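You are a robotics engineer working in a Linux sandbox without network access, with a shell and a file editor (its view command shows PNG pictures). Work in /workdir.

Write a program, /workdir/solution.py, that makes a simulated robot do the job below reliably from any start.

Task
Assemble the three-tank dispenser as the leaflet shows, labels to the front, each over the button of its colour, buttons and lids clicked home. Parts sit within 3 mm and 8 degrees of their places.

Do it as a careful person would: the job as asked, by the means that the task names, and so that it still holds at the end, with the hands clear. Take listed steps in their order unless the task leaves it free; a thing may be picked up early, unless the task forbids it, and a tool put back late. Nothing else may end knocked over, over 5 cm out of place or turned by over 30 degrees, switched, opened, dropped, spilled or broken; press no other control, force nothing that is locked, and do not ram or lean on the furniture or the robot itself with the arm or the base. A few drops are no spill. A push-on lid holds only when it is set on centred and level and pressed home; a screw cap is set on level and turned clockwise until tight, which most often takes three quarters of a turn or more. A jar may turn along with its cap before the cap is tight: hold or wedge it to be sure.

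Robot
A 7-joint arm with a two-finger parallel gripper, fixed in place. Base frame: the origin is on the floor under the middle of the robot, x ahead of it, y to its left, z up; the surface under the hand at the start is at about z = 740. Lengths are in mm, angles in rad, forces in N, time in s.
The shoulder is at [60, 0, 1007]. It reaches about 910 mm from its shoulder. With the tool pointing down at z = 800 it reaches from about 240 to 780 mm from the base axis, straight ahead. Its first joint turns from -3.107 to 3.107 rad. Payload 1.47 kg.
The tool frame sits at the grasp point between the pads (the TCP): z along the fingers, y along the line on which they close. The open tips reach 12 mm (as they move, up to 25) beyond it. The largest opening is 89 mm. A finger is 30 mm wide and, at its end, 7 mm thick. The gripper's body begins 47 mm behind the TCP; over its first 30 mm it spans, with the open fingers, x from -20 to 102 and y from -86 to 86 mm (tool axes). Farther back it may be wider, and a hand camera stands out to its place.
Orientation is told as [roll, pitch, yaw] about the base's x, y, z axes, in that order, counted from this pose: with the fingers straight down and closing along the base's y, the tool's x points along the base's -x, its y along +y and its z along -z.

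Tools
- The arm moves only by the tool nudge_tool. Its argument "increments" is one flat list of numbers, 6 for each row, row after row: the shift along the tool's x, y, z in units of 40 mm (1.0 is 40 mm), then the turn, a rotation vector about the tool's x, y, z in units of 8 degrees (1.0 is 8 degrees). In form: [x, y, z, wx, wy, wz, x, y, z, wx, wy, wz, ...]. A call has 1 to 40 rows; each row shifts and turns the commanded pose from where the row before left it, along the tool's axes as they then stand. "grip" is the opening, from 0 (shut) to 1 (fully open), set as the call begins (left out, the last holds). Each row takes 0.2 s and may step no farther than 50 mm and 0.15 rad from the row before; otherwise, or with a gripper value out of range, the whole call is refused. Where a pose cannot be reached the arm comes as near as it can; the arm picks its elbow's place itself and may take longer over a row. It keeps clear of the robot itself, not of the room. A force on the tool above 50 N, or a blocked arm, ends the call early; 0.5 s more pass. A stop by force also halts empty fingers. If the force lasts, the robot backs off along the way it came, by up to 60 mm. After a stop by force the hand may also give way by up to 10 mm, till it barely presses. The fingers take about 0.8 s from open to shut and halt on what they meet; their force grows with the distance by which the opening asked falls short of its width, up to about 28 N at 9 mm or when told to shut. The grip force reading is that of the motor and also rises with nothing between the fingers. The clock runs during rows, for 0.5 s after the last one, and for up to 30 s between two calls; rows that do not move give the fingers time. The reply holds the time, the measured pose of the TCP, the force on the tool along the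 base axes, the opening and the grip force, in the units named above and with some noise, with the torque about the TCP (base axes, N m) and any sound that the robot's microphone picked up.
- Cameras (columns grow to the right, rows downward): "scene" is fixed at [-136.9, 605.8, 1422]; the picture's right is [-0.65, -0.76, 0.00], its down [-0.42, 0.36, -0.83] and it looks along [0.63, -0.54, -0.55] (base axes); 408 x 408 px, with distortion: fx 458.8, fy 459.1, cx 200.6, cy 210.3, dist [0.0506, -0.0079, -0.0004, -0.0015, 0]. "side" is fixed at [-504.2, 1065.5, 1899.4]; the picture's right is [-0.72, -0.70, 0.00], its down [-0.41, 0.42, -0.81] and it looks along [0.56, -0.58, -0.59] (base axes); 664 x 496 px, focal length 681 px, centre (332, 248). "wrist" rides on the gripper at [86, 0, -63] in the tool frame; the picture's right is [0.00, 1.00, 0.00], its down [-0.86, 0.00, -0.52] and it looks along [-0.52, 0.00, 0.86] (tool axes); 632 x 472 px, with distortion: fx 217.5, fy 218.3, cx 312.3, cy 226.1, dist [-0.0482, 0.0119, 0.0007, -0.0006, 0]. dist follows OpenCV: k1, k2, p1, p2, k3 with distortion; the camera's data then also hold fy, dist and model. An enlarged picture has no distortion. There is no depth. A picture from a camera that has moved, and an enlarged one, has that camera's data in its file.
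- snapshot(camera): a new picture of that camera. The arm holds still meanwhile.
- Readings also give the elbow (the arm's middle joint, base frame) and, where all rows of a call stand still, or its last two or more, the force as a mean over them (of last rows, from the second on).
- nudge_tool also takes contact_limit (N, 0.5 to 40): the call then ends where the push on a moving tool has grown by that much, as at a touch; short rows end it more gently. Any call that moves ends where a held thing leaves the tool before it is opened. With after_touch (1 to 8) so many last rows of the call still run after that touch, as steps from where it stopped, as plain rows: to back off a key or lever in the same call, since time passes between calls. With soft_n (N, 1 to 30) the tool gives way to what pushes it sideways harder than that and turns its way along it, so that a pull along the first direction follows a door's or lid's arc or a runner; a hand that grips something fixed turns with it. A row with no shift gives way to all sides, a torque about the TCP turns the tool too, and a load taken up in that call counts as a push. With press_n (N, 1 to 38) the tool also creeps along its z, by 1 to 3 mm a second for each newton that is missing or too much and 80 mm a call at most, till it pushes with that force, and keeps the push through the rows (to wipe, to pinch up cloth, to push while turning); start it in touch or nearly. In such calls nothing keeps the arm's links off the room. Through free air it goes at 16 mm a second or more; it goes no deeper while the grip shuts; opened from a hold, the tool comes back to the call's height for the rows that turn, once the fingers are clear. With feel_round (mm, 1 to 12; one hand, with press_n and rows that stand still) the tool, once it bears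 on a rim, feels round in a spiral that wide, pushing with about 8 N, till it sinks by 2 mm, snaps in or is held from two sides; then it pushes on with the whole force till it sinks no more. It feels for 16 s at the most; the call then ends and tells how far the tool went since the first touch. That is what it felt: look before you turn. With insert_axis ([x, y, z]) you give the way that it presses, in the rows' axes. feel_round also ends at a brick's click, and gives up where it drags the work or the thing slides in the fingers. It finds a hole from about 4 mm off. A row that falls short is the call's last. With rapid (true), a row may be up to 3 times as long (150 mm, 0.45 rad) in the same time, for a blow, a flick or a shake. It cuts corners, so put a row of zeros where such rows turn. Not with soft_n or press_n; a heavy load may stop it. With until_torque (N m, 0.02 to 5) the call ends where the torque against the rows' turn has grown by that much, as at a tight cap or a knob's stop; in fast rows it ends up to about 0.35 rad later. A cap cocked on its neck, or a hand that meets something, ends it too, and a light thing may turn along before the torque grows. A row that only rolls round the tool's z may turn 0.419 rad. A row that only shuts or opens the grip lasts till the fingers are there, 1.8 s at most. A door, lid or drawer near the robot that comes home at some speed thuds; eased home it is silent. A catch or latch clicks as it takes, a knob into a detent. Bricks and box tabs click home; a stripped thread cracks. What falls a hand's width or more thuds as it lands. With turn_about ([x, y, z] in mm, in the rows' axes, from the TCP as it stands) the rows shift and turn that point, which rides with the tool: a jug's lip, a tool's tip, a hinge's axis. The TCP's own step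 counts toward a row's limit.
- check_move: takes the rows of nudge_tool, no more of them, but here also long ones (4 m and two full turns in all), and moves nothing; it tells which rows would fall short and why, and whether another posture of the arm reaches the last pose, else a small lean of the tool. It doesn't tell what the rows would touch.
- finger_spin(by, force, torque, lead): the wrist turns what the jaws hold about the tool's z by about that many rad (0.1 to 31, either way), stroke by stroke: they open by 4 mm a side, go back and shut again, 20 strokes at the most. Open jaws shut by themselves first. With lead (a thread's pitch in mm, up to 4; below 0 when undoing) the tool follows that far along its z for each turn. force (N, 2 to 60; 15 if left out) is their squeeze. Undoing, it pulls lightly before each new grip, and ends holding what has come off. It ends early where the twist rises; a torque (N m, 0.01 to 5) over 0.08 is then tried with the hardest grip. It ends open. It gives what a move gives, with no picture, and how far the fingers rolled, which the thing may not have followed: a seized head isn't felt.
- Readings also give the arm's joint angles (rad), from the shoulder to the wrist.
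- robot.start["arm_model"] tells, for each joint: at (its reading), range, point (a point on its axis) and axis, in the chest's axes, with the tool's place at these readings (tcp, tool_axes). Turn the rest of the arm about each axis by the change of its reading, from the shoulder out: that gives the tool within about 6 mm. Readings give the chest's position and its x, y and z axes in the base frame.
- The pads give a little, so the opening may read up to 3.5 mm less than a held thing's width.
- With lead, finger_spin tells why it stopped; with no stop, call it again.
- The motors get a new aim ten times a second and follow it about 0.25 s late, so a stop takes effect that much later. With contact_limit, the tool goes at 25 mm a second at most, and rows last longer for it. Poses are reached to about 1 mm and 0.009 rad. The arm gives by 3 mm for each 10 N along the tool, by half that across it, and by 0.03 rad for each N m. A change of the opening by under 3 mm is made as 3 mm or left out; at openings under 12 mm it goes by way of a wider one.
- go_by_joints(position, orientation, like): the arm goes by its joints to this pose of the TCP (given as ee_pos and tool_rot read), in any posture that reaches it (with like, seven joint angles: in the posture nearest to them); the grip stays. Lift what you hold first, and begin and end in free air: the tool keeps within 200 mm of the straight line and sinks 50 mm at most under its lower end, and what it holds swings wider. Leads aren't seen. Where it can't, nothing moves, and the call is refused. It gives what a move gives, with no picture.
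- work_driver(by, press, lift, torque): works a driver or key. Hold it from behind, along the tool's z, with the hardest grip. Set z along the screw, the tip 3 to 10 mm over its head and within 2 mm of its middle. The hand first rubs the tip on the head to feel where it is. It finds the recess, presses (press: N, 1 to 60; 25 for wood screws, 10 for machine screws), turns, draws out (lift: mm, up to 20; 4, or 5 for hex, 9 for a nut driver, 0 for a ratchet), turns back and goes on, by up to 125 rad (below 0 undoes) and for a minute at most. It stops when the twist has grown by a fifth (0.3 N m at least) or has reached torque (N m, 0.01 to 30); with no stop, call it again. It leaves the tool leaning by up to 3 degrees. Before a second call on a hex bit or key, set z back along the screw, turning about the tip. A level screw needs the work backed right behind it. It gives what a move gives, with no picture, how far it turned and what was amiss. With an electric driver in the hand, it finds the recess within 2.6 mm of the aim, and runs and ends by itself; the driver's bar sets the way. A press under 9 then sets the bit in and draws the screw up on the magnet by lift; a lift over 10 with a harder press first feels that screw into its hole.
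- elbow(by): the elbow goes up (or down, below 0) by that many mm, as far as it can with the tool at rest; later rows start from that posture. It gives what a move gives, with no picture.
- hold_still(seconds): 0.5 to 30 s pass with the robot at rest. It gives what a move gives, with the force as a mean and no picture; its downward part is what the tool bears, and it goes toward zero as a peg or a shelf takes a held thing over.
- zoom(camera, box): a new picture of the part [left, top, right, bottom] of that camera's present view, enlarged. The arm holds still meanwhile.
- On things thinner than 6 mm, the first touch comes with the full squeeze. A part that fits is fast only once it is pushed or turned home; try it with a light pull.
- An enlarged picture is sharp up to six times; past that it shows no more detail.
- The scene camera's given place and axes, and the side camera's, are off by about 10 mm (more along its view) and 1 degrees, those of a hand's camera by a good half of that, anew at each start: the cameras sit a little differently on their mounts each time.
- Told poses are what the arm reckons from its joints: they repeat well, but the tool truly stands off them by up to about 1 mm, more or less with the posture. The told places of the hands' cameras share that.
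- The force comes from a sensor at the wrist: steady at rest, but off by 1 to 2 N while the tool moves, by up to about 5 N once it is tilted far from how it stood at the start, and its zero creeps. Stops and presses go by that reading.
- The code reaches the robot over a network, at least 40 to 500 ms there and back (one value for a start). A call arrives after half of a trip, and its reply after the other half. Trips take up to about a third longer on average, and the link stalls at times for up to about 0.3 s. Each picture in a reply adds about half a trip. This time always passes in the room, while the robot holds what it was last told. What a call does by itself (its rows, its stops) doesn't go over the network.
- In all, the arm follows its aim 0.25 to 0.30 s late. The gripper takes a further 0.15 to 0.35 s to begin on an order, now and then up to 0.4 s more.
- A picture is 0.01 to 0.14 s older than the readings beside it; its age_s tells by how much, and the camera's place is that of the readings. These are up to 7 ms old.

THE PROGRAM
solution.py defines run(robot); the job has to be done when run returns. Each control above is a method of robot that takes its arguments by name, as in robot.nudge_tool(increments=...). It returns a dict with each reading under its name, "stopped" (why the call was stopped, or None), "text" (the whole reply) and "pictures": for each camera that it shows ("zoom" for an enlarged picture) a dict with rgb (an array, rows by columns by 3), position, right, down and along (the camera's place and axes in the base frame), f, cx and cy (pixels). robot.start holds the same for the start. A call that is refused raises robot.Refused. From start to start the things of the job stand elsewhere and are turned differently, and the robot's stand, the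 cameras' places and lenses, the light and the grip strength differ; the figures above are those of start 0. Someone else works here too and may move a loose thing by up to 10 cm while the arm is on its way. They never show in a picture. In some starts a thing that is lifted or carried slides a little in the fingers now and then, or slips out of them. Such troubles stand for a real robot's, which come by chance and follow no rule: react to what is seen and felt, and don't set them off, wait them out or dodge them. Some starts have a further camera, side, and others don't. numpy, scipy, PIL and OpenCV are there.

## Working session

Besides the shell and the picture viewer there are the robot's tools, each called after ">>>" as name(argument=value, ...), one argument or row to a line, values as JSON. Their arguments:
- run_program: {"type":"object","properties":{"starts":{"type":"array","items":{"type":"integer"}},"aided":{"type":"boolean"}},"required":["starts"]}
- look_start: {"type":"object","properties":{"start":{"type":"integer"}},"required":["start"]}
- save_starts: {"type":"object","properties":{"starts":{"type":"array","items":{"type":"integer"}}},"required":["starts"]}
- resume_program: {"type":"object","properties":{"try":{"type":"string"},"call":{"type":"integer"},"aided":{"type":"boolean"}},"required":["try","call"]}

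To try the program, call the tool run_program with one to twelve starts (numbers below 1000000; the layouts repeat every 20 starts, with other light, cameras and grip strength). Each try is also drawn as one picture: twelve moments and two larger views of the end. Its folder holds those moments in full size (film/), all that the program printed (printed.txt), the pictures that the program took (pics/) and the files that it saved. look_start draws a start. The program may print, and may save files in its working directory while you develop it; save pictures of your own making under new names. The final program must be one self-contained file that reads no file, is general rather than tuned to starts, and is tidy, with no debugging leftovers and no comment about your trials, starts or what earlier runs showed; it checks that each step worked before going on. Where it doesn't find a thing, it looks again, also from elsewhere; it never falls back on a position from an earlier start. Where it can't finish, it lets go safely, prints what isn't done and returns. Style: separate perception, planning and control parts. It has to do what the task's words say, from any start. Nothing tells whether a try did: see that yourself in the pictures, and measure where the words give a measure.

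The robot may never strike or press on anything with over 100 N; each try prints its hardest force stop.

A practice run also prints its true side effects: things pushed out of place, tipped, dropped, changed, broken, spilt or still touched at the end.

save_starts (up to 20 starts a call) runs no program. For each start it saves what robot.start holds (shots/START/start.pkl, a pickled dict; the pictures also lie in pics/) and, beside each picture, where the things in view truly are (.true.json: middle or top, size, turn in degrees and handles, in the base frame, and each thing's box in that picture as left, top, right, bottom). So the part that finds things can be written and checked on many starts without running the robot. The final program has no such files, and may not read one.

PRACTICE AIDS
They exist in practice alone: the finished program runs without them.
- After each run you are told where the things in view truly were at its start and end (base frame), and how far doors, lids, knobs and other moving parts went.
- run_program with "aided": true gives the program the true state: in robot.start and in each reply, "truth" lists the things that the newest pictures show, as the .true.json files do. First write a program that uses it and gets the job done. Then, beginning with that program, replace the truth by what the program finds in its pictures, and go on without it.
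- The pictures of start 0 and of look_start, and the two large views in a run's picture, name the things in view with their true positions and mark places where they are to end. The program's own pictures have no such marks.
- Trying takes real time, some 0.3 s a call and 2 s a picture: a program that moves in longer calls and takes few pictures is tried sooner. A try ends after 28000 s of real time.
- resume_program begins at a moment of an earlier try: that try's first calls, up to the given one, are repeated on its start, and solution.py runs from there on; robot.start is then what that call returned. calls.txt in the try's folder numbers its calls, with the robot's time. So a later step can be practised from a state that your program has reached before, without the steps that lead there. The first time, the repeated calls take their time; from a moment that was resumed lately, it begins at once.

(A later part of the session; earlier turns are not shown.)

>>> run_program(
  starts=[46,47,48,49,50,51],
)

```text
start 46: the program ran to its end; ended at 1362 s after 771 calls; force stops 0; side effects: none; picture: runs/044_start46/film.png
truly, at the start (base frame, mm): drip tray middle [398.0, 239.0, 752.0], turned -93.0 degrees; valve middle [586.0, -33.0, 770.0], turned 86.0 degrees; seal ring middle [527.0, 283.0, 744.0], turned 166.0 degrees; green label tank middle [627.0, 348.0, 785.0], turned -61.0 degrees; valve middle [521.0, -356.0, 770.0], turned -84.0 degrees; seal ring middle [647.0, 80.0, 744.0], turned -80.0 degrees; yellow label tank middle [622.0, 184.0, 785.0], turned -93.0 degrees; valve middle [344.0, -486.0, 770.0], turned -148.0 degrees; seal ring middle [326.0, 17.0, 744.0], turned -147.0 degrees; pink label tank middle [619.0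, 441.0, 785.0], turned -172.0 degrees; green push button middle [334.0, -270.0, 753.0], turned -121.0 degrees; tank lid middle [505.0, -223.0, 752.0], turned -131.0 degrees; yellow push button middle [290.0, -373.0, 753.0], turned -95.0 degrees; tank lid middle [438.0, -314.0, 752.0], turned -91.0 degrees; pink push button middle [330.0, -67.0, 753.0], turned -95.0 degrees; tank lid middle [454.0, -382.0, 752.0], turned -93.0 degrees
truly, at the end (base frame, mm): drip tray middle [466.0, -6.0, 757.0], turned -90.0 degrees; valve middle [500.0, -85.0, 838.0], turned 82.0 degrees; seal ring middle [500.0, 74.0, 854.0], turned 163.0 degrees; green label tank middle [501.0, 74.0, 903.0], turned -90.0 degrees; valve middle [500.0, -6.0, 838.0], turned -79.0 degrees; seal ring middle [500.0, -85.0, 854.0], turned -135.0 degrees; yellow label tank middle [500.0, -6.0, 903.0], turned -90.0 degrees; valve middle [500.0, 74.0, 838.0], turned -56.0 degrees; seal ring middle [500.0, -6.0, 854.0], turned 162.0 degrees; pink label tank middle [501.0, -84.0, 903.0], turned -90.0 degrees; green push button middle [460.0, 75.0, 824.0], turned -90.0 degrees; tank lid middle [501.0, -84.0, 954.0], turned 180.0 degrees; yellow push button middle [460.0, -5.0, 824.0], turned -90.0 degrees; tank lid middle [500.0, -6.0, 954.0], turned -90.0 degrees; pink push button middle [460.0, -85.0, 824.0], turned -90.0 degrees; tank lid middle [501.0, 74.0, 954.0], turned 0.0 degrees
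The dispenser is assembled.

start 47: the program ran to its end; ended at 1053 s after 640 calls; force stops 0; side effects: none; picture: runs/044_start47/film.png
truly, at the start (base frame, mm): drip tray middle [74.0, 513.0, 752.0], turned -76.0 degrees; valve middle [719.0, -133.0, 770.0], turned 161.0 degrees; seal ring middle [488.0, 470.0, 744.0], turned 170.0 degrees; green label tank middle [280.0, 431.0, 785.0], turned -23.0 degrees; valve middle [397.0, 190.0, 770.0], turned -152.0 degrees; seal ring middle [538.0, 430.0, 744.0], turned 29.0 degrees; yellow label tank middle [376.0, 469.0, 785.0], turned -31.0 degrees; valve middle [630.0, -113.0, 770.0], turned -118.0 degrees; seal ring middle [155.0, 677.0, 744.0], turned -31.0 degrees; pink label tank middle [337.0, 581.0, 785.0], turned -51.0 degrees; green push button middle [521.0, 20.0, 753.0], turned -33.0 degrees; tank lid middle [565.0, 118.0, 752.0], turned -50.0 degrees; yellow push button middle [595.0, -45.0, 753.0], turned -29.0 degrees; tank lid middle [611.0, 57.0, 752.0], turned -48.0 degrees; pink push button middle [483.0, 63.0, 753.0], turned -53.0 degrees; tank lid middle [688.0, -51.0, 752.0], turned -57.0 degrees
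truly, at the end (base frame, mm): drip tray middle [439.0, 291.0, 757.0], turned -45.0 degrees; valve middle [406.0, 372.0, 838.0], turned -101.0 degrees; seal ring middle [463.0, 314.0, 854.0], turned 111.0 degrees; green label tank middle [406.0, 372.0, 903.0], turned -45.0 degrees; valve middle [463.0, 314.0, 838.0], turned 124.0 degrees; seal ring middle [520.0, 258.0, 854.0], turned -31.0 degrees; yellow label tank middle [464.0, 314.0, 903.0], turned -45.0 degrees; valve middle [520.0, 258.0, 838.0], turned -101.0 degrees; seal ring middle [406.0, 372.0, 854.0], turned -31.0 degrees; pink label tank middle [520.0, 259.0, 903.0], turned -45.0 degrees; green push button middle [378.0, 343.0, 824.0], turned -45.0 degrees; tank lid middle [520.0, 259.0, 954.0], turned -45.0 degrees; yellow push button middle [435.0, 286.0, 824.0], turned -45.0 degrees; tank lid middle [464.0, 314.0, 954.0], turned -45.0 degrees; pink push button middle [491.0, 230.0, 824.0], turned -45.0 degrees; tank lid middle [406.0, 372.0, 954.0], turned 45.0 degrees
The dispenser is assembled.

start 48: the program ran to its end; ended at 849 s after 591 calls; force stops 0; side effects: none; picture: runs/044_start48/film.png
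truly, at the start (base frame, mm): drip tray middle [364.0, 204.0, 752.0], turned -10.0 degrees; seal ring middle [298.0, -102.0, 744.0], turned 66.0 degrees; green label tank middle [590.0, 226.0, 785.0], turned -133.0 degrees; valve middle [482.0, -298.0, 770.0], turned -66.0 degrees; seal ring middle [403.0, 430.0, 744.0], turned -41.0 degrees; yellow label tank middle [557.0, 124.0, 785.0], turned -103.0 degrees; valve middle [443.0, -559.0, 770.0], turned -10.0 degrees; seal ring middle [351.0, 27.0, 744.0], turned -40.0 degrees; pink label tank middle [602.0, 359.0, 785.0], turned -74.0 degrees; green push button middle [335.0, -302.0, 753.0], turned -70.0 degrees; tank lid middle [409.0, -262.0, 752.0], turned -88.0 degrees; yellow push button middle [297.0, -390.0, 753.0], turned -111.0 degrees; tank lid middle [405.0, -353.0, 752.0], turned -80.0 degrees; pink push button middle [311.0, -191.0, 753.0], turned -87.0 degrees; tank lid middle [400.0, -435.0, 752.0], turned -94.0 degrees; dispenser leaflet middle [600.0, -418.0, 888.0], turned -88.0 degrees
truly, at the end (base frame, mm): drip tray middle [466.0, -55.0, 757.0], turned -90.0 degrees; valve middle [500.0, -135.0, 838.0], turned 79.0 degrees; seal ring middle [500.0, -135.0, 854.0], turned -12.0 degrees; green label tank middle [501.0, 25.0, 903.0], turned -90.0 degrees; valve middle [500.0, -56.0, 838.0], turned -66.0 degrees; seal ring middle [500.0, 25.0, 854.0], turned -55.0 degrees; yellow label tank middle [501.0, -56.0, 903.0], turned -90.0 degrees; valve middle [500.0, 25.0, 838.0], turned 79.0 degrees; seal ring middle [500.0, -55.0, 854.0], turned -86.0 degrees; pink label tank middle [501.0, -136.0, 903.0], turned -90.0 degrees; green push button middle [460.0, 25.0, 824.0], turned -90.0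 degrees; tank lid middle [501.0, -56.0, 954.0], turned -90.0 degrees; yellow push button middle [460.0, -55.0, 824.0], turned -90.0 degrees; tank lid middle [501.0, 25.0, 954.0], turned 0.0 degrees; pink push button middle [460.0, -135.0, 824.0], turned -90.0 degrees; tank lid middle [501.0, -136.0, 954.0], turned -90.0 degrees
The dispenser is assembled.

start 49: the program ran to its end; ended at 897 s after 606 calls; force stops 0; side effects: none; picture: runs/044_start49/film.png
truly, at the start (base frame, mm): drip tray middle [530.0, 338.0, 752.0], turned 85.0 degrees; valve middle [764.0, -1.0, 770.0], turned -168.0 degrees; seal ring middle [507.0, 31.0, 744.0], turned 121.0 degrees; green label tank middle [585.0, 163.0, 785.0], turned -91.0 degrees; valve middle [628.0, -205.0, 770.0], turned -150.0 degrees; seal ring middle [735.0, 126.0, 744.0], turned 165.0 degrees; yellow label tank middle [667.0, 208.0, 785.0], turned 69.0 degrees; valve middle [518.0, -477.0, 770.0], turned -65.0 degrees; seal ring middle [775.0, 285.0, 744.0], turned 179.0 degrees; pink label tank middle [680.0, 439.0, 785.0], turned 87.0 degrees; green push button middle [474.0, -258.0, 753.0], turned -89.0 degrees; tank lid middle [520.0, -107.0, 752.0], turned -79.0 degrees; yellow push button middle [442.0, -333.0, 753.0], turned -75.0 degrees; tank lid middle [552.0, -275.0, 752.0], turned -97.0 degrees; pink push button middle [471.0, -210.0, 753.0], turned -80.0 degrees; tank lid middle [546.0, -398.0, 752.0], turned -46.0 degrees
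truly, at the end (base frame, mm): drip tray middle [616.0, -5.0, 757.0], turned -90.0 degrees; valve middle [650.0, -86.0, 838.0], turned 74.0 degrees; seal ring middle [651.0, 74.0, 854.0], turned 152.0 degrees; green label tank middle [651.0, 74.0, 903.0], turned -90.0 degrees; valve middle [651.0, 74.0, 838.0], turned -101.0 degrees; seal ring middle [650.0, -6.0, 854.0], turned -179.0 degrees; yellow label tank middle [651.0, -6.0, 903.0], turned -90.0 degrees; valve middle [650.0, -6.0, 838.0], turned -55.0 degrees; seal ring middle [651.0, -86.0, 854.0], turned 180.0 degrees; pink label tank middle [651.0, -86.0, 903.0], turned -90.0 degrees; green push button middle [610.0, 75.0, 824.0], turned -90.0 degrees; tank lid middle [651.0, 74.0, 954.0], turned -90.0 degrees; yellow push button middle [610.0, -5.0, 824.0], turned -90.0 degrees; tank lid middle [651.0, -6.0, 954.0], turned -90.0 degrees; pink push button middle [610.0, -85.0, 824.0], turned -90.0 degrees; tank lid middle [651.0, -86.0, 954.0], turned -90.0 degrees
The dispenser is assembled.

start 50: the program ran to its end; ended at 1150 s after 662 calls; force stops 0; side effects: none; picture: runs/044_start50/film.png
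truly, at the start (base frame, mm): drip tray middle [430.0, 226.0, 752.0], turned 81.0 degrees; valve middle [412.0, -572.0, 770.0], turned -15.0 degrees; seal ring middle [695.0, -94.0, 744.0], turned -51.0 degrees; green label tank middle [657.0, 213.0, 785.0], turned -100.0 degrees; valve middle [364.0, -178.0, 770.0], turned -54.0 degrees; seal ring middle [701.0, 3.0, 744.0], turned 28.0 degrees; yellow label tank middle [554.0, 121.0, 785.0], turned 10.0 degrees; valve middle [525.0, -454.0, 770.0], turned 99.0 degrees; seal ring middle [421.0, 56.0, 744.0], turned -96.0 degrees; pink label tank middle [619.0, 331.0, 785.0], turned 70.0 degrees; green push button middle [367.0, -358.0, 753.0], turned -91.0 degrees; tank lid middle [476.0, -316.0, 752.0], turned -145.0 degrees; yellow push button middle [347.0, -471.0, 753.0], turned -99.0 degrees; tank lid middle [455.0, -405.0, 752.0], turned -79.0 degrees; pink push button middle [447.0, -197.0, 753.0], turned -110.0 degrees; tank lid middle [429.0, -478.0, 752.0], turned -95.0 degrees
truly, at the end (base frame, mm): drip tray middle [516.0, -105.0, 757.0], turned -90.0 degrees; valve middle [550.0, -185.0, 838.0], turned -5.0 degrees; seal ring middle [551.0, -185.0, 854.0], turned -97.0 degrees; green label tank middle [551.0, -26.0, 903.0], turned -90.0 degrees; valve middle [550.0, -105.0, 838.0], turned 161.0 degrees; seal ring middle [551.0, -105.0, 854.0], turned -31.0 degrees; yellow label tank middle [551.0, -105.0, 903.0], turned -90.0 degrees; valve middle [550.0, -25.0, 838.0], turned 117.0 degrees; seal ring middle [550.0, -25.0, 854.0], turned -126.0 degrees; pink label tank middle [551.0, -185.0, 903.0], turned -90.0 degrees; green push button middle [510.0, -25.0, 824.0], turned -90.0 degrees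; tank lid middle [551.0, -185.0, 954.0], turned 180.0 degrees; yellow push button middle [510.0, -105.0, 824.0], turned -90.0 degrees; tank lid middle [551.0, -105.0, 954.0], turned -91.0 degrees; pink push button middle [510.0, -185.0, 824.0], turned -90.0 degrees; tank lid middle [551.0, -26.0, 954.0], turned -90.0 degrees
The dispenser is assembled.

start 51: the program ran to its end; ended at 987 s after 627 calls; force stops 0; side effects: none; picture: runs/044_start51/film.png
truly, at the start (base frame, mm): drip tray middle [318.0, 309.0, 752.0], turned -108.0 degrees; valve middle [544.0, -30.0, 770.0], turned 99.0 degrees; seal ring middle [587.0, 78.0, 744.0], turned 130.0 degrees; green label tank middle [509.0, 313.0, 785.0], turned -159.0 degrees; valve middle [426.0, -413.0, 770.0], turned 139.0 degrees; seal ring middle [289.0, 127.0, 744.0], turned -179.0 degrees; yellow label tank middle [466.0, 200.0, 785.0], turned -83.0 degrees; valve middle [402.0, -513.0, 770.0], turned 111.0 degrees; seal ring middle [551.0, 134.0, 744.0], turned 86.0 degrees; pink label tank middle [506.0, 449.0, 785.0], turned 133.0 degrees; green push button middle [244.0, -278.0, 753.0], turned -85.0 degrees; tank lid middle [387.0, -178.0, 752.0], turned -110.0 degrees; yellow push button middle [287.0, -369.0, 753.0], turned -69.0 degrees; tank lid middle [413.0, -269.0, 752.0], turned -175.0 degrees; pink push button middle [273.0, -197.0, 753.0], turned -89.0 degrees; tank lid middle [335.0, -278.0, 752.0], turned -67.0 degrees
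truly, at the end (base frame, mm): drip tray middle [416.0, -4.0, 757.0], turned -90.0 degrees; valve middle [450.0, -85.0, 838.0], turned -147.0 degrees; seal ring middle [450.0, -86.0, 854.0], turned 128.0 degrees; green label tank middle [451.0, 75.0, 903.0], turned -90.0 degrees; valve middle [450.0, -6.0, 838.0], turned 155.0 degrees; seal ring middle [450.0, 75.0, 854.0], turned 178.0 degrees; yellow label tank middle [451.0, -6.0, 903.0], turned -90.0 degrees; valve middle [450.0, 75.0, 838.0], turned -160.0 degrees; seal ring middle [451.0, -5.0, 854.0], turned 18.0 degrees; pink label tank middle [451.0, -85.0, 903.0], turned -90.0 degrees; green push button middle [410.0, 75.0, 824.0], turned -90.0 degrees; tank lid middle [451.0, -85.0, 954.0], turned -180.0 degrees; yellow push button middle [410.0, -5.0, 824.0], turned -90.0 degrees; tank lid middle [451.0, 75.0, 954.0], turned -90.0 degrees; pink push button middle [410.0, -85.0, 824.0], turned -90.0 degrees; tank lid middle [451.0, -6.0, 954.0], turned -90.0 degrees
The dispenser is assembled.
```

```bash
cd /workdir; cmp solution.py /tmp/final_v2.py && echo "solution.py == final_v2"; ls -d runs/04[3-9]* runs/05* 2>/dev/null; ls runs/044_start46 | head -20; for s in 46 47 48 49 50 51; do echo "-- $s"; cat runs/044_start$s/printed.txt; done; head -c 900 runs/044_start46/calls.txt; df -h /workdir | tail -1
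```

```text
solution.py == final_v2
runs/043_start42
runs/044_start46
runs/044_start47
runs/044_start48
runs/044_start49
runs/044_start50
runs/044_start51
calls.txt
film
film.png
pics
printed.txt
solution.py
-- 46
The dispenser is assembled.
-- 47
The dispenser is assembled.
-- 48
The dispenser is assembled.
-- 49
The dispenser is assembled.
-- 50
The dispenser is assembled.
-- 51
The dispenser is assembled.
1 1.1 s nudge_tool
2 1.4 s check_move
3 7.8 s nudge_tool
4 8.1 s zoom
5 8.4 s zoom
6 8.9 s check_move
7 14.7 s nudge_tool
8 16.0 s go_by_joints
9 16.3 s check_move
10 20.9 s nudge_tool
11 21.2 s zoom
12 21.6 s zoom
13 22.0 s check_move
14 24.9 s nudge_tool
15 25.1 s zoom
16 25.5 s zoom
17 26.4 s check_move
18 29.4 s nudge_tool
19 29.7 s zoom
20 30.1 s zoom
21 30.6 s check_move
22 33.1 s nudge_tool
23 33.4 s zoom
24 33.8 s zoom
25 36.8 s check_move
26 40.6 s nudge_tool
27 42.7 s elbow
28 46.4 s go_by_joints
29 46.7 s check_move
30 49.3 s nudge_tool
31 49.6 s zoom
32 50.0 s zoom
33 50.4 s check_move
34 54.1 s nudge_tool
35 54.3 s zoom
36 54.7 s zoom
37 55.2 s check_move
38 57.8 s nudge_tool
39 58.1 s zoom
40 58.5 s zoom
41 59.1 s check_move
42 62.7 s nudge_tool
43 63.0 s zoom
44 63.4 s check_move
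45 69.8 s nudge_tool
46 70.0 s zoom
47 70.5 s check_move
48 73.9 s nudge_tool
49 74.2 s zoom
5/dev/vda        252G   13G   69G  16% /
```

View /workdir/runs/044_start46/film.png

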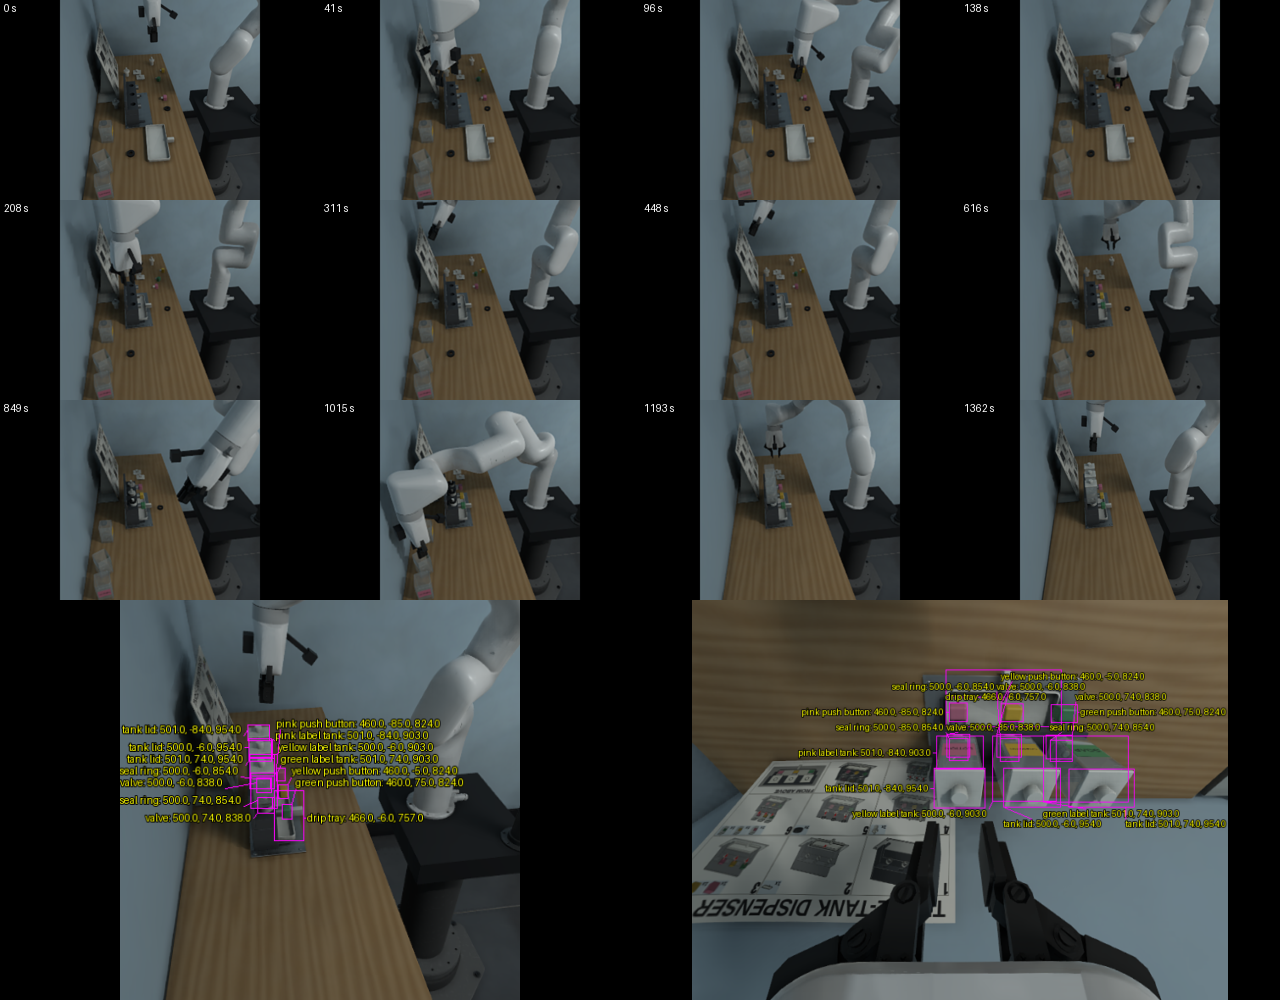

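```bash
cd /workdir; cut -d' ' -f4- runs/044_start*/calls.txt | sort | uniq -c | sort -rn | head -20; for s in 46 47 48 49 50 51; do echo "-- $s snapshots at:"; grep snapshot runs/044_start$s/calls.txt | awk '{printf "%s(%d) ",$1,$2}'; echo; done; ls runs/044_start46/pics | head -8; ls runs/044_start46/pics | wc -l; ls runs/044_start46/film
```

```text
   2343 nudge_tool
    810 zoom
    549 check_move
    110 snapshot
     49 go_by_joints
     35 elbow
-- 46 snapshots at:
60(117) 81(166) 114(220) 227(468) 262(527) 291(570) 320(617) 352(676) 380(718) 414(775) 442(823) 500(935) 528(975) 555(1018) 589(1078) 623(1129) 656(1192) 688(1252) 720(1299) 
-- 47 snapshots at:
58(111) 81(154) 115(217) 151(274) 179(315) 207(358) 256(440) 289(495) 315(535) 347(592) 377(648) 401(685) 427(722) 458(771) 489(822) 522(878) 561(947) 590(991) 
-- 48 snapshots at:
51(84) 80(125) 119(178) 148(215) 184(262) 216(317) 243(356) 286(427) 313(468) 340(511) 364(540) 389(578) 417(613) 446(654) 479(704) 511(755) 542(796) 
-- 49 snapshots at:
61(98) 80(131) 111(182) 130(209) 160(249) 194(298) 223(340) 252(388) 291(441) 320(488) 345(519) 370(553) 396(589) 425(628) 454(670) 488(732) 523(789) 555(832) 
-- 50 snapshots at:
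64(132) 83(162) 102(200) 140(273) 173(329) 207(387) 235(434) 255(464) 287(522) 317(575) 343(615) 371(661) 398(712) 426(765) 454(814) 484(863) 516(916) 549(976) 586(1042) 616(1090) 
-- 51 snapshots at:
59(112) 89(164) 123(217) 153(258) 186(307) 217(362) 243(407) 272(463) 298(504) 325(549) 351(587) 379(625) 407(667) 430(698) 486(787) 514(825) 546(877) 577(920) 
000_scene.json
000_scene.png
000_side.json
000_side.png
000_wrist.json
000_wrist.png
005_zoom.json
005_zoom.png
386
00_0s.png
01_41s.png
02_96s.png
03_138s.png
04_208s.png
05_311s.png
06_448s.png
07_616s.png
08_849s.png
09_1015s.png
10_1193s.png
11_1362s.png
```

```bash
cd /workdir; sed -n 112,135p runs/044_start46/calls.txt | tr '\n' ';'; echo; cat > /tmp/sheet.py <<'EOF'
import sys,glob,cv2,numpy as np,os
r,a,b,out=sys.argv[1],int(sys.argv[2]),int(sys.argv[3]),sys.argv[4]
fs=[f for f in sorted(glob.glob(r+'/pics/*.png')) if a<=int(os.path.basename(f).split('_')[0])<=b]
ims=[]
for f in fs[:24]:
    im=cv2.resize(cv2.imread(f),(316,236)); im=np.clip(im*1.5,0,255).astype('uint8')
    cv2.putText(im,os.path.basename(f),(4,16),0,0.5,(0,255,255),1); ims.append(im)
while len(ims)%4: ims.append(ims[0]*0)
cv2.imwrite(out,np.vstack([np.hstack(ims[i:i+4]) for i in range(0,len(ims),4)])); print(len(fs),[os.path.basename(f) for f in fs[:24]])
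EOF
ls runs/044_start46/pics/*.png | sed 's/.*\///' | tr '\n' ' ' | cut -c1-1500; python3 /tmp/sheet.py runs/044_start46 100 150 view/s46.png
```

```text
112 219.3 s nudge_tool;113 220.5 s nudge_tool;114 220.9 s snapshot;115 224.4 s nudge_tool;116 224.6 s zoom;117 226.0 s nudge_tool;118 227.8 s nudge_tool;119 228.1 s check_move;120 232.8 s nudge_tool;121 234.5 s go_by_joints;122 234.8 s check_move;123 241.2 s nudge_tool;124 241.5 s zoom;125 241.8 s zoom;126 242.2 s check_move;127 248.6 s nudge_tool;128 250.2 s go_by_joints;129 250.5 s check_move;130 255.7 s nudge_tool;131 255.9 s zoom;132 256.3 s zoom;133 256.7 s check_move;134 259.8 s nudge_tool;135 260.0 s zoom;
000_scene.png 000_side.png 000_wrist.png 005_zoom.png 006_zoom.png 014_zoom.png 015_zoom.png 018_zoom.png 019_zoom.png 023_zoom.png 024_zoom.png 028_zoom.png 029_zoom.png 038_zoom.png 039_zoom.png 043_zoom.png 044_zoom.png 047_zoom.png 048_zoom.png 052_zoom.png 056_zoom.png 059_zoom.png 063_zoom.png 067_zoom.png 074_wrist.png 076_zoom.png 080_zoom.png 082_zoom.png 087_zoom.png 099_wrist.png 101_zoom.png 106_zoom.png 108_zoom.png 112_zoom.png 126_zoom.png 137_wrist.png 139_zoom.png 148_zoom.png 149_zoom.png 156_zoom.png 157_zoom.png 160_zoom.png 161_zoom.png 165_zoom.png 166_zoom.png 169_zoom.png 170_zoom.png 178_zoom.png 179_zoom.png 182_zoom.png 183_zoom.png 186_zoom.png 187_zoom.png 191_zoom.png 194_zoom.png 197_zoom.png 202_zoom.png 209_zoom.png 210_zoom.png 218_zoom.png 219_zoom.png 222_zoom.png 223_zoom.png 227_zoom.png 228_zoom.png 231_zoom.png 232_zoom.png 243_zoom.png 244_zoom.png 247_zoom.png 248_zoom.png 251_zoom.png 252_zoom.png 256_zoom.png 261_wrist.png 264_zoom.png 267_zoom.png 269_zoom.png 272_zoom.png 289_zoom.png 299_wrist.png 301_zoom.png 304_zoom.png 306_zoom.png 309_zoom.png 324_zoom.png 329_wrist.png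 331_zoom.png 334_zoom.png 336_zoom.png 340_zoom.png 354_zoom.png 360_wrist.png 362_zoom.png 367_zoom.png 369_zoom.png 373_zoom.png 387_zoom.png 393_wrist.png 395_zoom.png 399_zoom.png 401_zoom.png 405_zoom.png 417_zoom.png 422_wrist.png 424_zoom.png 430_zoom.png 432_zoom.png 435_zoom.png 448_zoom.png 458_wrist.png 460_zoom.png 463_zoom.png 465_zoom.png 468_zo
9 ['101_zoom.png', '106_zoom.png', '108_zoom.png', '112_zoom.png', '126_zoom.png', '137_wrist.png', '139_zoom.png', '148_zoom.png', '149_zoom.png']
```

View /workdir/view/s46.png

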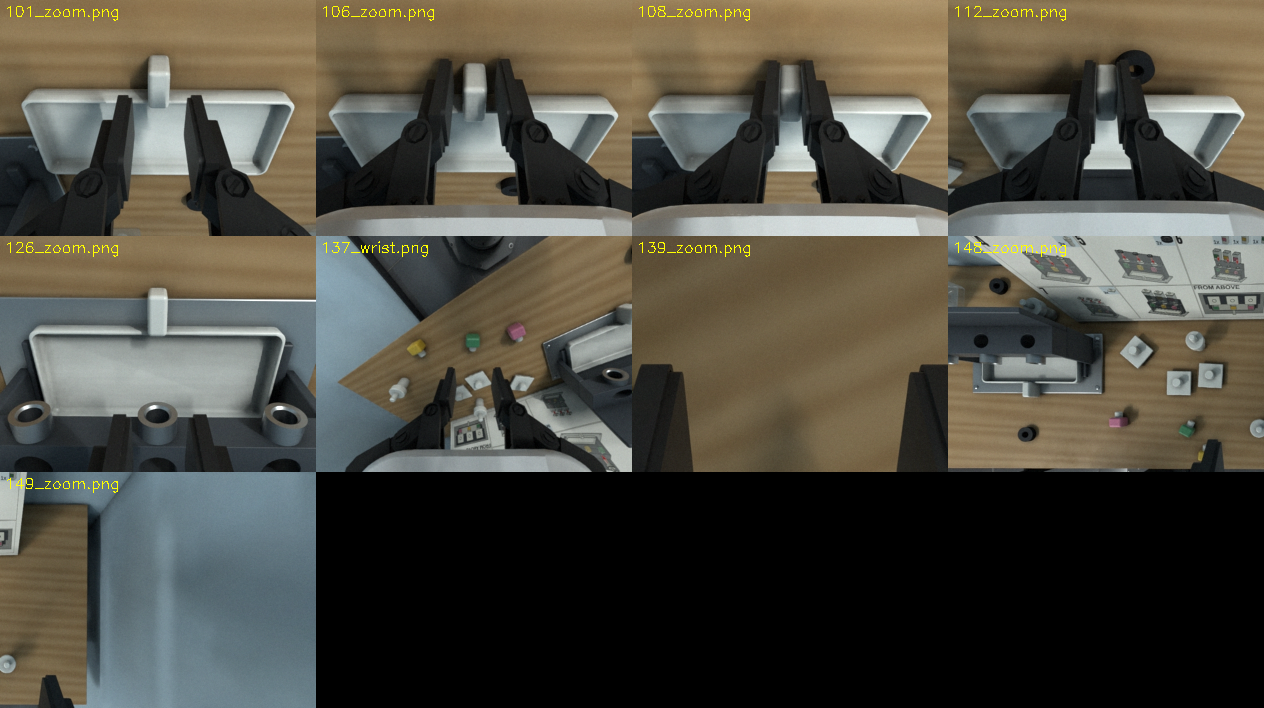

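```bash
cd /workdir; cat > /tmp/ends.py <<'EOF'
import sys,glob,cv2,numpy as np
ims=[]
for r in sys.argv[2:]:
    im=cv2.imread(r+'/film.png')[600:,692:1228]
    fs=sorted(glob.glob(r+'/pics/*_zoom.png'))
    z=cv2.resize(cv2.imread(fs[-1]),(420,314)); z=np.clip(z*1.3,0,255).astype('uint8')
    cv2.putText(z,r[-7:],(4,18),0,0.6,(0,255,255),2); ims.append(z)
while len(ims)%3: ims.append(ims[0]*0)
cv2.imwrite(sys.argv[1],np.vstack([np.hstack(ims[i:i+3]) for i in range(0,len(ims),3)]))
EOF
python3 /tmp/ends.py view/ends.png runs/044_start4[6-9] runs/044_start5[01]
for x in "47 207 256" "51 430 486" "46 442 500" "48 243 286"; do set -- $x; echo "-- $1"; sed -n "$2,$3p" runs/044_start$1/calls.txt | awk '{printf "%s ", substr($4,1,1)}'; echo; done
```

```text
-- 47
s n z n n z n z c n n n n c n z z c n z z c n z z c n z z c n z z c n z z c n z z c n z z c n n n s 
-- 51
s n z n n z n z c n n n n c n z z c n z z c n z z c n z z c n z z c n e g c n z z c n z z c n z z c n z c n n n s 
-- 46
s n z n n n z n z c n n n n c n z z c n z z c n z z c n z z c n z z c n e g c n z z c n z z c n z z c n z c n n n n s 
-- 48
s n z n n c n z z c n z z c n z z c n z z c n z z c n g c n z z c n z z c n z z c n n s 
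```

View /workdir/view/ends.png

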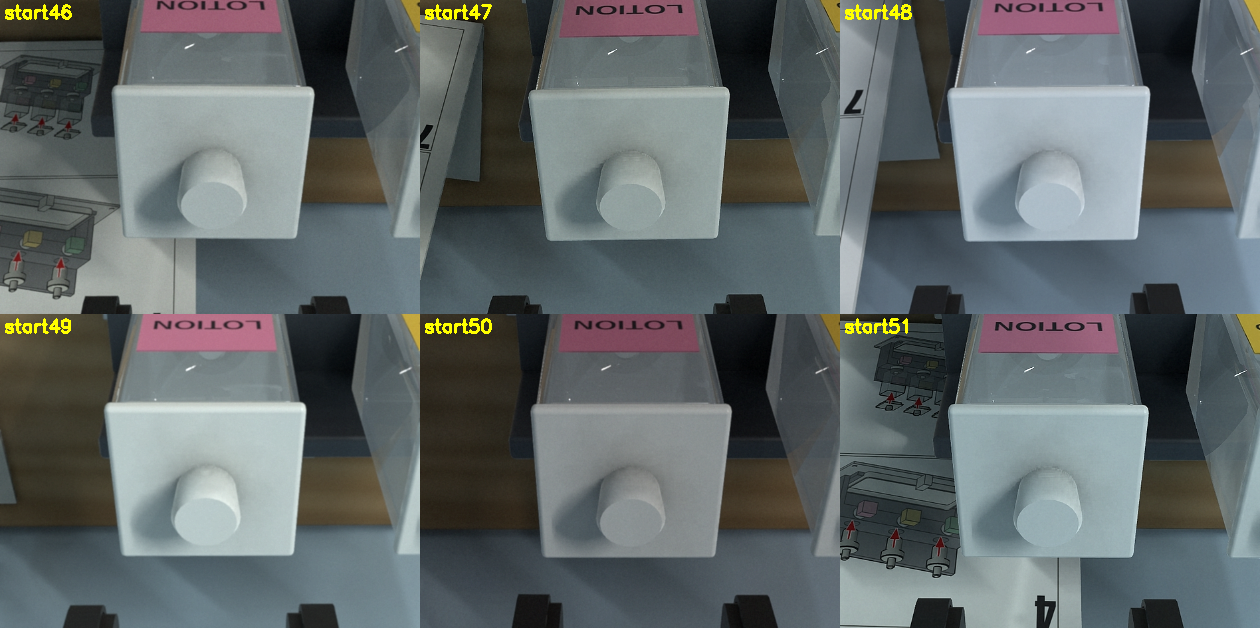

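```bash
cd /workdir; cat > /tmp/mom.py <<'EOF'
import sys,glob,cv2,numpy as np,os
# mom.py out run:call ... : the pick that starts with the snapshot at that call, and the pick after it
rows=[]
for a in sys.argv[2:]:
    r,c=a.split(':'); c=int(c)
    calls=[l.split() for l in open(r+'/calls.txt')]
    pc=[int(l[0]) for l in calls if l[3] in('zoom','snapshot')]
    fs=[f for f in sorted(glob.glob(r+'/pics/*.png'),key=lambda f:int(os.path.basename(f).split('_')[0])) if not os.path.basename(f).startswith('000')]
    assert len(fs)==len(pc),(len(fs),len(pc))
    i=pc.index(c); snaps=[k for k,f in enumerate(fs) if 'wrist' in f and k>i]; j=snaps[0]
    ims=[]
    for k in (i+1,i+3,j,j+1,j+3):
        im=np.clip(cv2.resize(cv2.imread(fs[k]),(256,192))*1.4,0,255).astype('uint8')
        cv2.putText(im,f"{r[-2:]} call {pc[k]}",(4,16),0,0.5,(0,255,255),1); ims.append(im)
    rows.append(np.hstack(ims))
cv2.imwrite(sys.argv[1],np.vstack(rows))
EOF
python3 /tmp/mom.py view/mom.png runs/044_start46:442 runs/044_start47:207 runs/044_start51:430 runs/044_start48:243
```

```text
(no output)
```

View /workdir/view/mom.png

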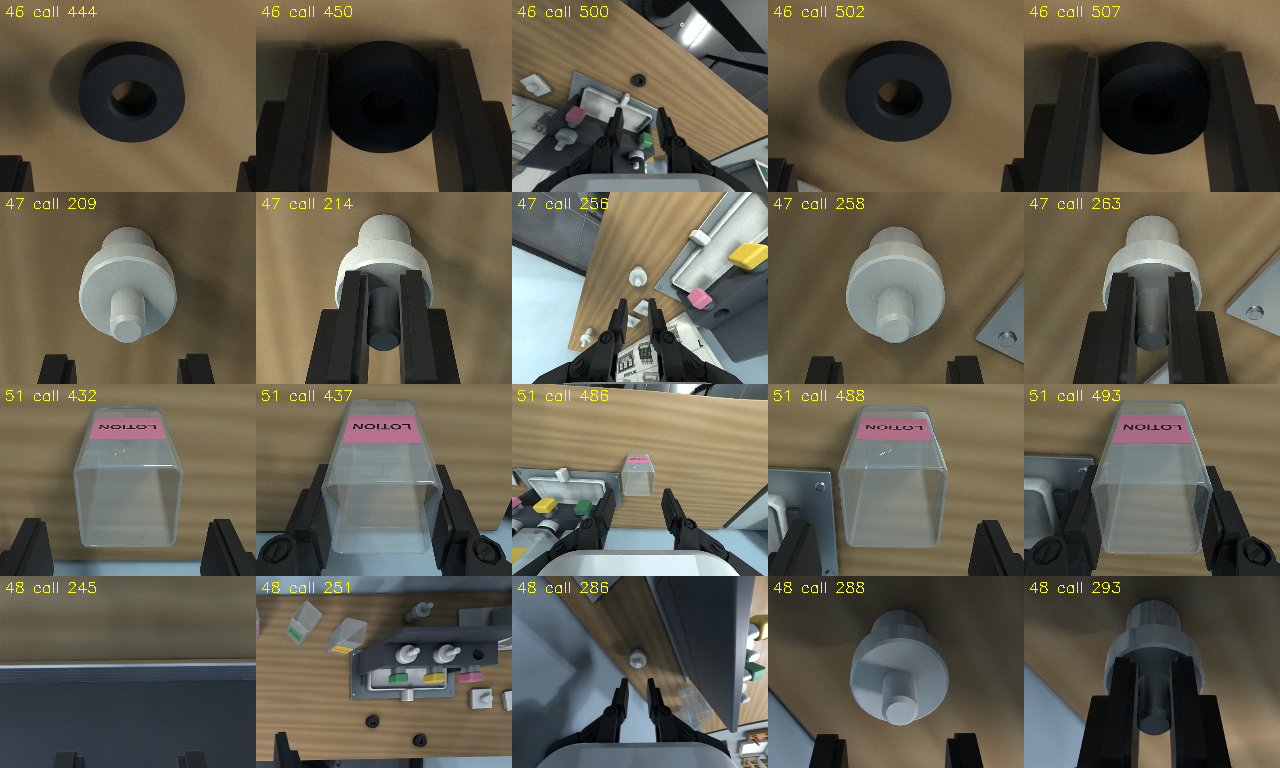

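>>> run_program(
  starts=[52,53,54,55,56,57],
)

```text
start 52: the program ran to its end; ended at 2123 s after 1255 calls; force stops 0; side effects: triple seal1 on the floor; picture: runs/045_start52/film.png
truly, at the start (base frame, mm): drip tray middle [463.0, 167.0, 752.0], turned -92.0 degrees; valve middle [699.0, -180.0, 770.0], turned 148.0 degrees; seal ring middle [471.0, -193.0, 744.0], turned 100.0 degrees; green label tank middle [597.0, 206.0, 785.0], turned -93.0 degrees; valve middle [455.0, -257.0, 770.0], turned -26.0 degrees; seal ring middle [633.0, 110.0, 744.0], turned 23.0 degrees; yellow label tank middle [646.0, 29.0, 785.0], turned -108.0 degrees; valve middle [429.0, -623.0, 770.0], turned -117.0 degrees; seal ring middle [461.0, -6.0, 744.0], turned 45.0 degrees; pink label tank middle [578.0, 330.0, 785.0], turned -118.0 degrees; green push button middle [413.0, -419.0, 753.0], turned -86.0 degrees; tank lid middle [553.0, -359.0, 752.0], turned -124.0 degrees; yellow push button middle [400.0, -529.0, 753.0], turned -100.0 degrees; tank lid middle [504.0, -454.0, 752.0], turned -100.0 degrees; pink push button middle [396.0, -306.0, 753.0], turned -110.0 degrees; tank lid middle [486.0, -549.0, 752.0], turned -116.0 degrees
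truly, at the end (base frame, mm): drip tray middle [566.0, -155.0, 757.0], turned -90.0 degrees; valve middle [599.0, -235.0, 838.0], turned -72.0 degrees; seal ring middle [600.0, -156.0, 854.0], turned 83.0 degrees; green label tank middle [601.0, -75.0, 903.0], turned -90.0 degrees; valve middle [600.0, -75.0, 838.0], turned 146.0 degrees; seal ring middle [-3239.0, 2383.0, 4.0], turned 138.0 degrees; yellow label tank middle [601.0, -156.0, 903.0], turned -90.0 degrees; valve middle [600.0, -156.0, 838.0], turned -79.0 degrees; seal ring middle [600.0, -75.0, 854.0], turned 15.0 degrees; pink label tank middle [578.0, 330.0, 785.0], turned -118.0 degrees; green push button middle [560.0, -75.0, 824.0], turned -90.0 degrees; tank lid middle [553.0, -359.0, 752.0], turned -124.0 degrees; yellow push button middle [560.0, -155.0, 824.0], turned -90.0 degrees; tank lid middle [601.0, -75.0, 954.0], turned -90.0 degrees; pink push button middle [560.0, -235.0, 824.0], turned -90.0 degrees; tank lid middle [601.0, -156.0, 954.0], turned -90.0 degrees
Not done: right ring, right tank, right lid

start 53: the program ran to its end; ended at 848 s after 606 calls; force stops 0; side effects: none; picture: runs/045_start53/film.png
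truly, at the start (base frame, mm): drip tray middle [499.0, 163.0, 752.0], turned -100.0 degrees; valve middle [387.0, -193.0, 770.0], turned 114.0 degrees; seal ring middle [711.0, -94.0, 744.0], turned -170.0 degrees; green label tank middle [721.0, 155.0, 785.0], turned -106.0 degrees; valve middle [468.0, -157.0, 770.0], turned -88.0 degrees; seal ring middle [643.0, 202.0, 744.0], turned 111.0 degrees; yellow label tank middle [629.0, 125.0, 785.0], turned -91.0 degrees; valve middle [504.0, -595.0, 770.0], turned 141.0 degrees; seal ring middle [556.0, 321.0, 744.0], turned 69.0 degrees; pink label tank middle [650.0, 287.0, 785.0], turned 8.0 degrees; green push button middle [412.0, -394.0, 753.0], turned -83.0 degrees; tank lid middle [487.0, -305.0, 752.0], turned -101.0 degrees; yellow push button middle [385.0, -462.0, 753.0], turned -86.0 degrees; tank lid middle [480.0, -411.0, 752.0], turned -87.0 degrees; pink push button middle [449.0, -219.0, 753.0], turned -62.0 degrees; tank lid middle [456.0, -511.0, 752.0], turned -72.0 degrees
truly, at the end (base frame, mm): drip tray middle [566.0, -106.0, 757.0], turned -90.0 degrees; valve middle [600.0, -26.0, 838.0], turned 110.0 degrees; seal ring middle [600.0, -185.0, 854.0], turned 71.0 degrees; green label tank middle [600.0, -26.0, 903.0], turned -90.0 degrees; valve middle [600.0, -105.0, 838.0], turned -101.0 degrees; seal ring middle [599.0, -105.0, 854.0], turned 8.0 degrees; yellow label tank middle [600.0, -105.0, 903.0], turned -90.0 degrees; valve middle [600.0, -185.0, 838.0], turned 149.0 degrees; seal ring middle [600.0, -26.0, 854.0], turned -36.0 degrees; pink label tank middle [601.0, -185.0, 903.0], turned -90.0 degrees; green push button middle [560.0, -25.0, 824.0], turned -90.0 degrees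; tank lid middle [600.0, -105.0, 954.0], turned -90.0 degrees; yellow push button middle [560.0, -105.0, 824.0], turned -90.0 degrees; tank lid middle [600.0, -26.0, 954.0], turned -90.0 degrees; pink push button middle [560.0, -185.0, 824.0], turned -90.0 degrees; tank lid middle [601.0, -185.0, 954.0], turned -90.0 degrees
The dispenser is assembled.

start 54: the program ran to its end; ended at 1208 s after 687 calls; force stops 0; side effects: none; picture: runs/045_start54/film.png
truly, at the start (base frame, mm): drip tray middle [438.0, 266.0, 752.0], turned -67.0 degrees; valve middle [468.0, -483.0, 770.0], turned 45.0 degrees; seal ring middle [710.0, -39.0, 744.0], turned -158.0 degrees; green label tank middle [730.0, 153.0, 785.0], turned -85.0 degrees; valve middle [396.0, -451.0, 770.0], turned 146.0 degrees; seal ring middle [444.0, 103.0, 744.0], turned -12.0 degrees; yellow label tank middle [653.0, 198.0, 785.0], turned -29.0 degrees; valve middle [469.0, -15.0, 770.0], turned 119.0 degrees; seal ring middle [582.0, 183.0, 744.0], turned -168.0 degrees; pink label tank middle [619.0, 367.0, 785.0], turned -18.0 degrees; green push button middle [398.0, -271.0, 753.0], turned -102.0 degrees; tank lid middle [436.0, -137.0, 752.0], turned 93.0 degrees; yellow push button middle [407.0, -389.0, 753.0], turned -103.0 degrees; tank lid middle [483.0, -210.0, 752.0], turned -79.0 degrees; pink push button middle [404.0, -225.0, 753.0], turned -96.0 degrees; tank lid middle [494.0, -318.0, 752.0], turned 82.0 degrees
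truly, at the end (base frame, mm): drip tray middle [566.0, -5.0, 757.0], turned -90.0 degrees; valve middle [600.0, -85.0, 838.0], turned 58.0 degrees; seal ring middle [599.0, -85.0, 854.0], turned 81.0 degrees; green label tank middle [601.0, 75.0, 903.0], turned -90.0 degrees; valve middle [600.0, 75.0, 838.0], turned -123.0 degrees; seal ring middle [600.0, 75.0, 854.0], turned 4.0 degrees; yellow label tank middle [600.0, -5.0, 903.0], turned -90.0 degrees; valve middle [600.0, -5.0, 838.0], turned 29.0 degrees; seal ring middle [600.0, -5.0, 854.0], turned -102.0 degrees; pink label tank middle [600.0, -85.0, 903.0], turned -90.0 degrees; green push button middle [560.0, 75.0, 824.0], turned -90.0 degrees; tank lid middle [600.0, -85.0, 954.0], turned 89.0 degrees; yellow push button middle [560.0, -5.0, 824.0], turned -90.0 degrees; tank lid middle [601.0, 75.0, 954.0], turned 0.0 degrees; pink push button middle [560.0, -85.0, 824.0], turned -90.0 degrees; tank lid middle [600.0, -5.0, 954.0], turned 90.0 degrees
The dispenser is assembled.

start 55: the program ran to its end; ended at 940 s after 627 calls; force stops 0; side effects: none; picture: runs/045_start55/film.png
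truly, at the start (base frame, mm): drip tray middle [552.0, 206.0, 752.0], turned 91.0 degrees; valve middle [631.0, -384.0, 770.0], turned -135.0 degrees; seal ring middle [776.0, 131.0, 744.0], turned -36.0 degrees; green label tank middle [692.0, 181.0, 785.0], turned -80.0 degrees; valve middle [707.0, -71.0, 770.0], turned 44.0 degrees; seal ring middle [532.0, 386.0, 744.0], turned -135.0 degrees; yellow label tank middle [756.0, 42.0, 785.0], turned -126.0 degrees; valve middle [455.0, -548.0, 770.0], turned 64.0 degrees; seal ring middle [779.0, -173.0, 744.0], turned 47.0 degrees; pink label tank middle [763.0, 245.0, 785.0], turned -92.0 degrees; green push button middle [559.0, -400.0, 753.0], turned -103.0 degrees; tank lid middle [461.0, -248.0, 752.0], turned -96.0 degrees; yellow push button middle [555.0, -486.0, 753.0], turned -99.0 degrees; tank lid middle [641.0, -299.0, 752.0], turned -61.0 degrees; pink push button middle [506.0, -342.0, 753.0], turned -59.0 degrees; tank lid middle [622.0, -522.0, 752.0], turned -11.0 degrees
truly, at the end (base frame, mm): drip tray middle [616.0, -106.0, 757.0], turned -90.0 degrees; valve middle [650.0, -25.0, 838.0], turned -130.0 degrees; seal ring middle [651.0, -185.0, 854.0], turned -68.0 degrees; green label tank middle [651.0, -26.0, 903.0], turned -90.0 degrees; valve middle [650.0, -185.0, 838.0], turned -143.0 degrees; seal ring middle [650.0, -26.0, 854.0], turned 150.0 degrees; yellow label tank middle [651.0, -107.0, 903.0], turned -90.0 degrees; valve middle [650.0, -106.0, 838.0], turned 79.0 degrees; seal ring middle [650.0, -106.0, 854.0], turned 106.0 degrees; pink label tank middle [651.0, -185.0, 903.0], turned -90.0 degrees; green push button middle [610.0, -25.0, 824.0], turned -90.0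 degrees; tank lid middle [651.0, -26.0, 954.0], turned -90.0 degrees; yellow push button middle [610.0, -105.0, 824.0], turned -90.0 degrees; tank lid middle [651.0, -107.0, 954.0], turned -90.0 degrees; pink push button middle [610.0, -185.0, 824.0], turned -90.0 degrees; tank lid middle [651.0, -185.0, 954.0], turned -1.0 degrees
The dispenser is assembled.

start 56: the program ran to its end; ended at 923 s after 617 calls; force stops 0; side effects: none; picture: runs/045_start56/film.png
truly, at the start (base frame, mm): drip tray middle [389.0, 219.0, 752.0], turned 75.0 degrees; valve middle [400.0, -70.0, 770.0], turned 39.0 degrees; seal ring middle [641.0, -99.0, 744.0], turned 151.0 degrees; green label tank middle [588.0, 210.0, 785.0], turned -75.0 degrees; valve middle [644.0, -189.0, 770.0], turned -55.0 degrees; seal ring middle [598.0, -9.0, 744.0], turned 151.0 degrees; yellow label tank middle [627.0, 92.0, 785.0], turned -94.0 degrees; valve middle [492.0, -401.0, 770.0], turned -118.0 degrees; seal ring middle [624.0, 292.0, 744.0], turned -103.0 degrees; pink label tank middle [551.0, 296.0, 785.0], turned 130.0 degrees; green push button middle [384.0, -431.0, 753.0], turned -86.0 degrees; tank lid middle [355.0, -190.0, 752.0], turned 21.0 degrees; yellow push button middle [310.0, -424.0, 753.0], turned -85.0 degrees; tank lid middle [388.0, -362.0, 752.0], turned -117.0 degrees; pink push button middle [387.0, -263.0, 753.0], turned -80.0 degrees; tank lid middle [344.0, -534.0, 752.0], turned 16.0 degrees
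truly, at the end (base frame, mm): drip tray middle [466.0, -105.0, 757.0], turned -90.0 degrees; valve middle [500.0, -25.0, 838.0], turned 147.0 degrees; seal ring middle [499.0, -185.0, 854.0], turned 93.0 degrees; green label tank middle [500.0, -25.0, 903.0], turned -89.0 degrees; valve middle [500.0, -185.0, 838.0], turned -11.0 degrees; seal ring middle [500.0, -106.0, 854.0], turned -75.0 degrees; yellow label tank middle [500.0, -106.0, 903.0], turned -89.0 degrees; valve middle [500.0, -106.0, 838.0], turned -124.0 degrees; seal ring middle [500.0, -25.0, 854.0], turned -132.0 degrees; pink label tank middle [500.0, -186.0, 903.0], turned -89.0 degrees; green push button middle [460.0, -25.0, 824.0], turned -90.0 degrees; tank lid middle [500.0, -25.0, 954.0], turned -90.0 degrees; yellow push button middle [460.0, -105.0, 824.0], turned -90.0 degrees; tank lid middle [500.0, -186.0, 954.0], turned -89.0 degrees; pink push button middle [460.0, -185.0, 824.0], turned -90.0 degrees; tank lid middle [500.0, -106.0, 954.0], turned 0.0 degrees
The dispenser is assembled.

start 57: the program ran to its end; ended at 1021 s after 657 calls; force stops 0; side effects: none; picture: runs/045_start57/film.png
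truly, at the start (base frame, mm): drip tray middle [599.0, -45.0, 752.0], turned -119.0 degrees; valve middle [497.0, -463.0, 770.0], turned 161.0 degrees; seal ring middle [372.0, -523.0, 744.0], turned -140.0 degrees; green label tank middle [643.0, -217.0, 785.0], turned -133.0 degrees; valve middle [15.0, -694.0, 770.0], turned 145.0 degrees; seal ring middle [400.0, -113.0, 744.0], turned -143.0 degrees; yellow label tank middle [551.0, -317.0, 785.0], turned -174.0 degrees; valve middle [105.0, -646.0, 770.0], turned -60.0 degrees; seal ring middle [527.0, -399.0, 744.0], turned 139.0 degrees; pink label tank middle [773.0, -143.0, 785.0], turned 110.0 degrees; green push button middle [59.0, -481.0, 753.0], turned -122.0 degrees; tank lid middle [189.0, -489.0, 752.0], turned -173.0 degrees; yellow push button middle [39.0, -547.0, 753.0], turned -126.0 degrees; tank lid middle [162.0, -577.0, 752.0], turned -131.0 degrees; pink push button middle [146.0, -371.0, 753.0], turned -125.0 degrees; tank lid middle [-9.0, -591.0, 752.0], turned 147.0 degrees
truly, at the end (base frame, mm): drip tray middle [361.0, -369.0, 757.0], turned -135.0 degrees; valve middle [329.0, -449.0, 838.0], turned 101.0 degrees; seal ring middle [328.0, -449.0, 854.0], turned -141.0 degrees; green label tank middle [442.0, -336.0, 903.0], turned -135.0 degrees; valve middle [385.0, -393.0, 838.0], turned 169.0 degrees; seal ring middle [443.0, -336.0, 854.0], turned -122.0 degrees; yellow label tank middle [385.0, -393.0, 903.0], turned -135.0 degrees; valve middle [443.0, -336.0, 838.0], turned 11.0 degrees; seal ring middle [385.0, -393.0, 854.0], turned -178.0 degrees; pink label tank middle [329.0, -450.0, 903.0], turned -135.0 degrees; green push button middle [414.0, -307.0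, 824.0], turned -135.0 degrees; tank lid middle [329.0, -450.0, 954.0], turned 135.0 degrees; yellow push button middle [357.0, -364.0, 824.0], turned -135.0 degrees; tank lid middle [385.0, -393.0, 954.0], turned -135.0 degrees; pink push button middle [300.0, -421.0, 824.0], turned -135.0 degrees; tank lid middle [442.0, -336.0, 954.0], turned -135.0 degrees
The dispenser is assembled.
```

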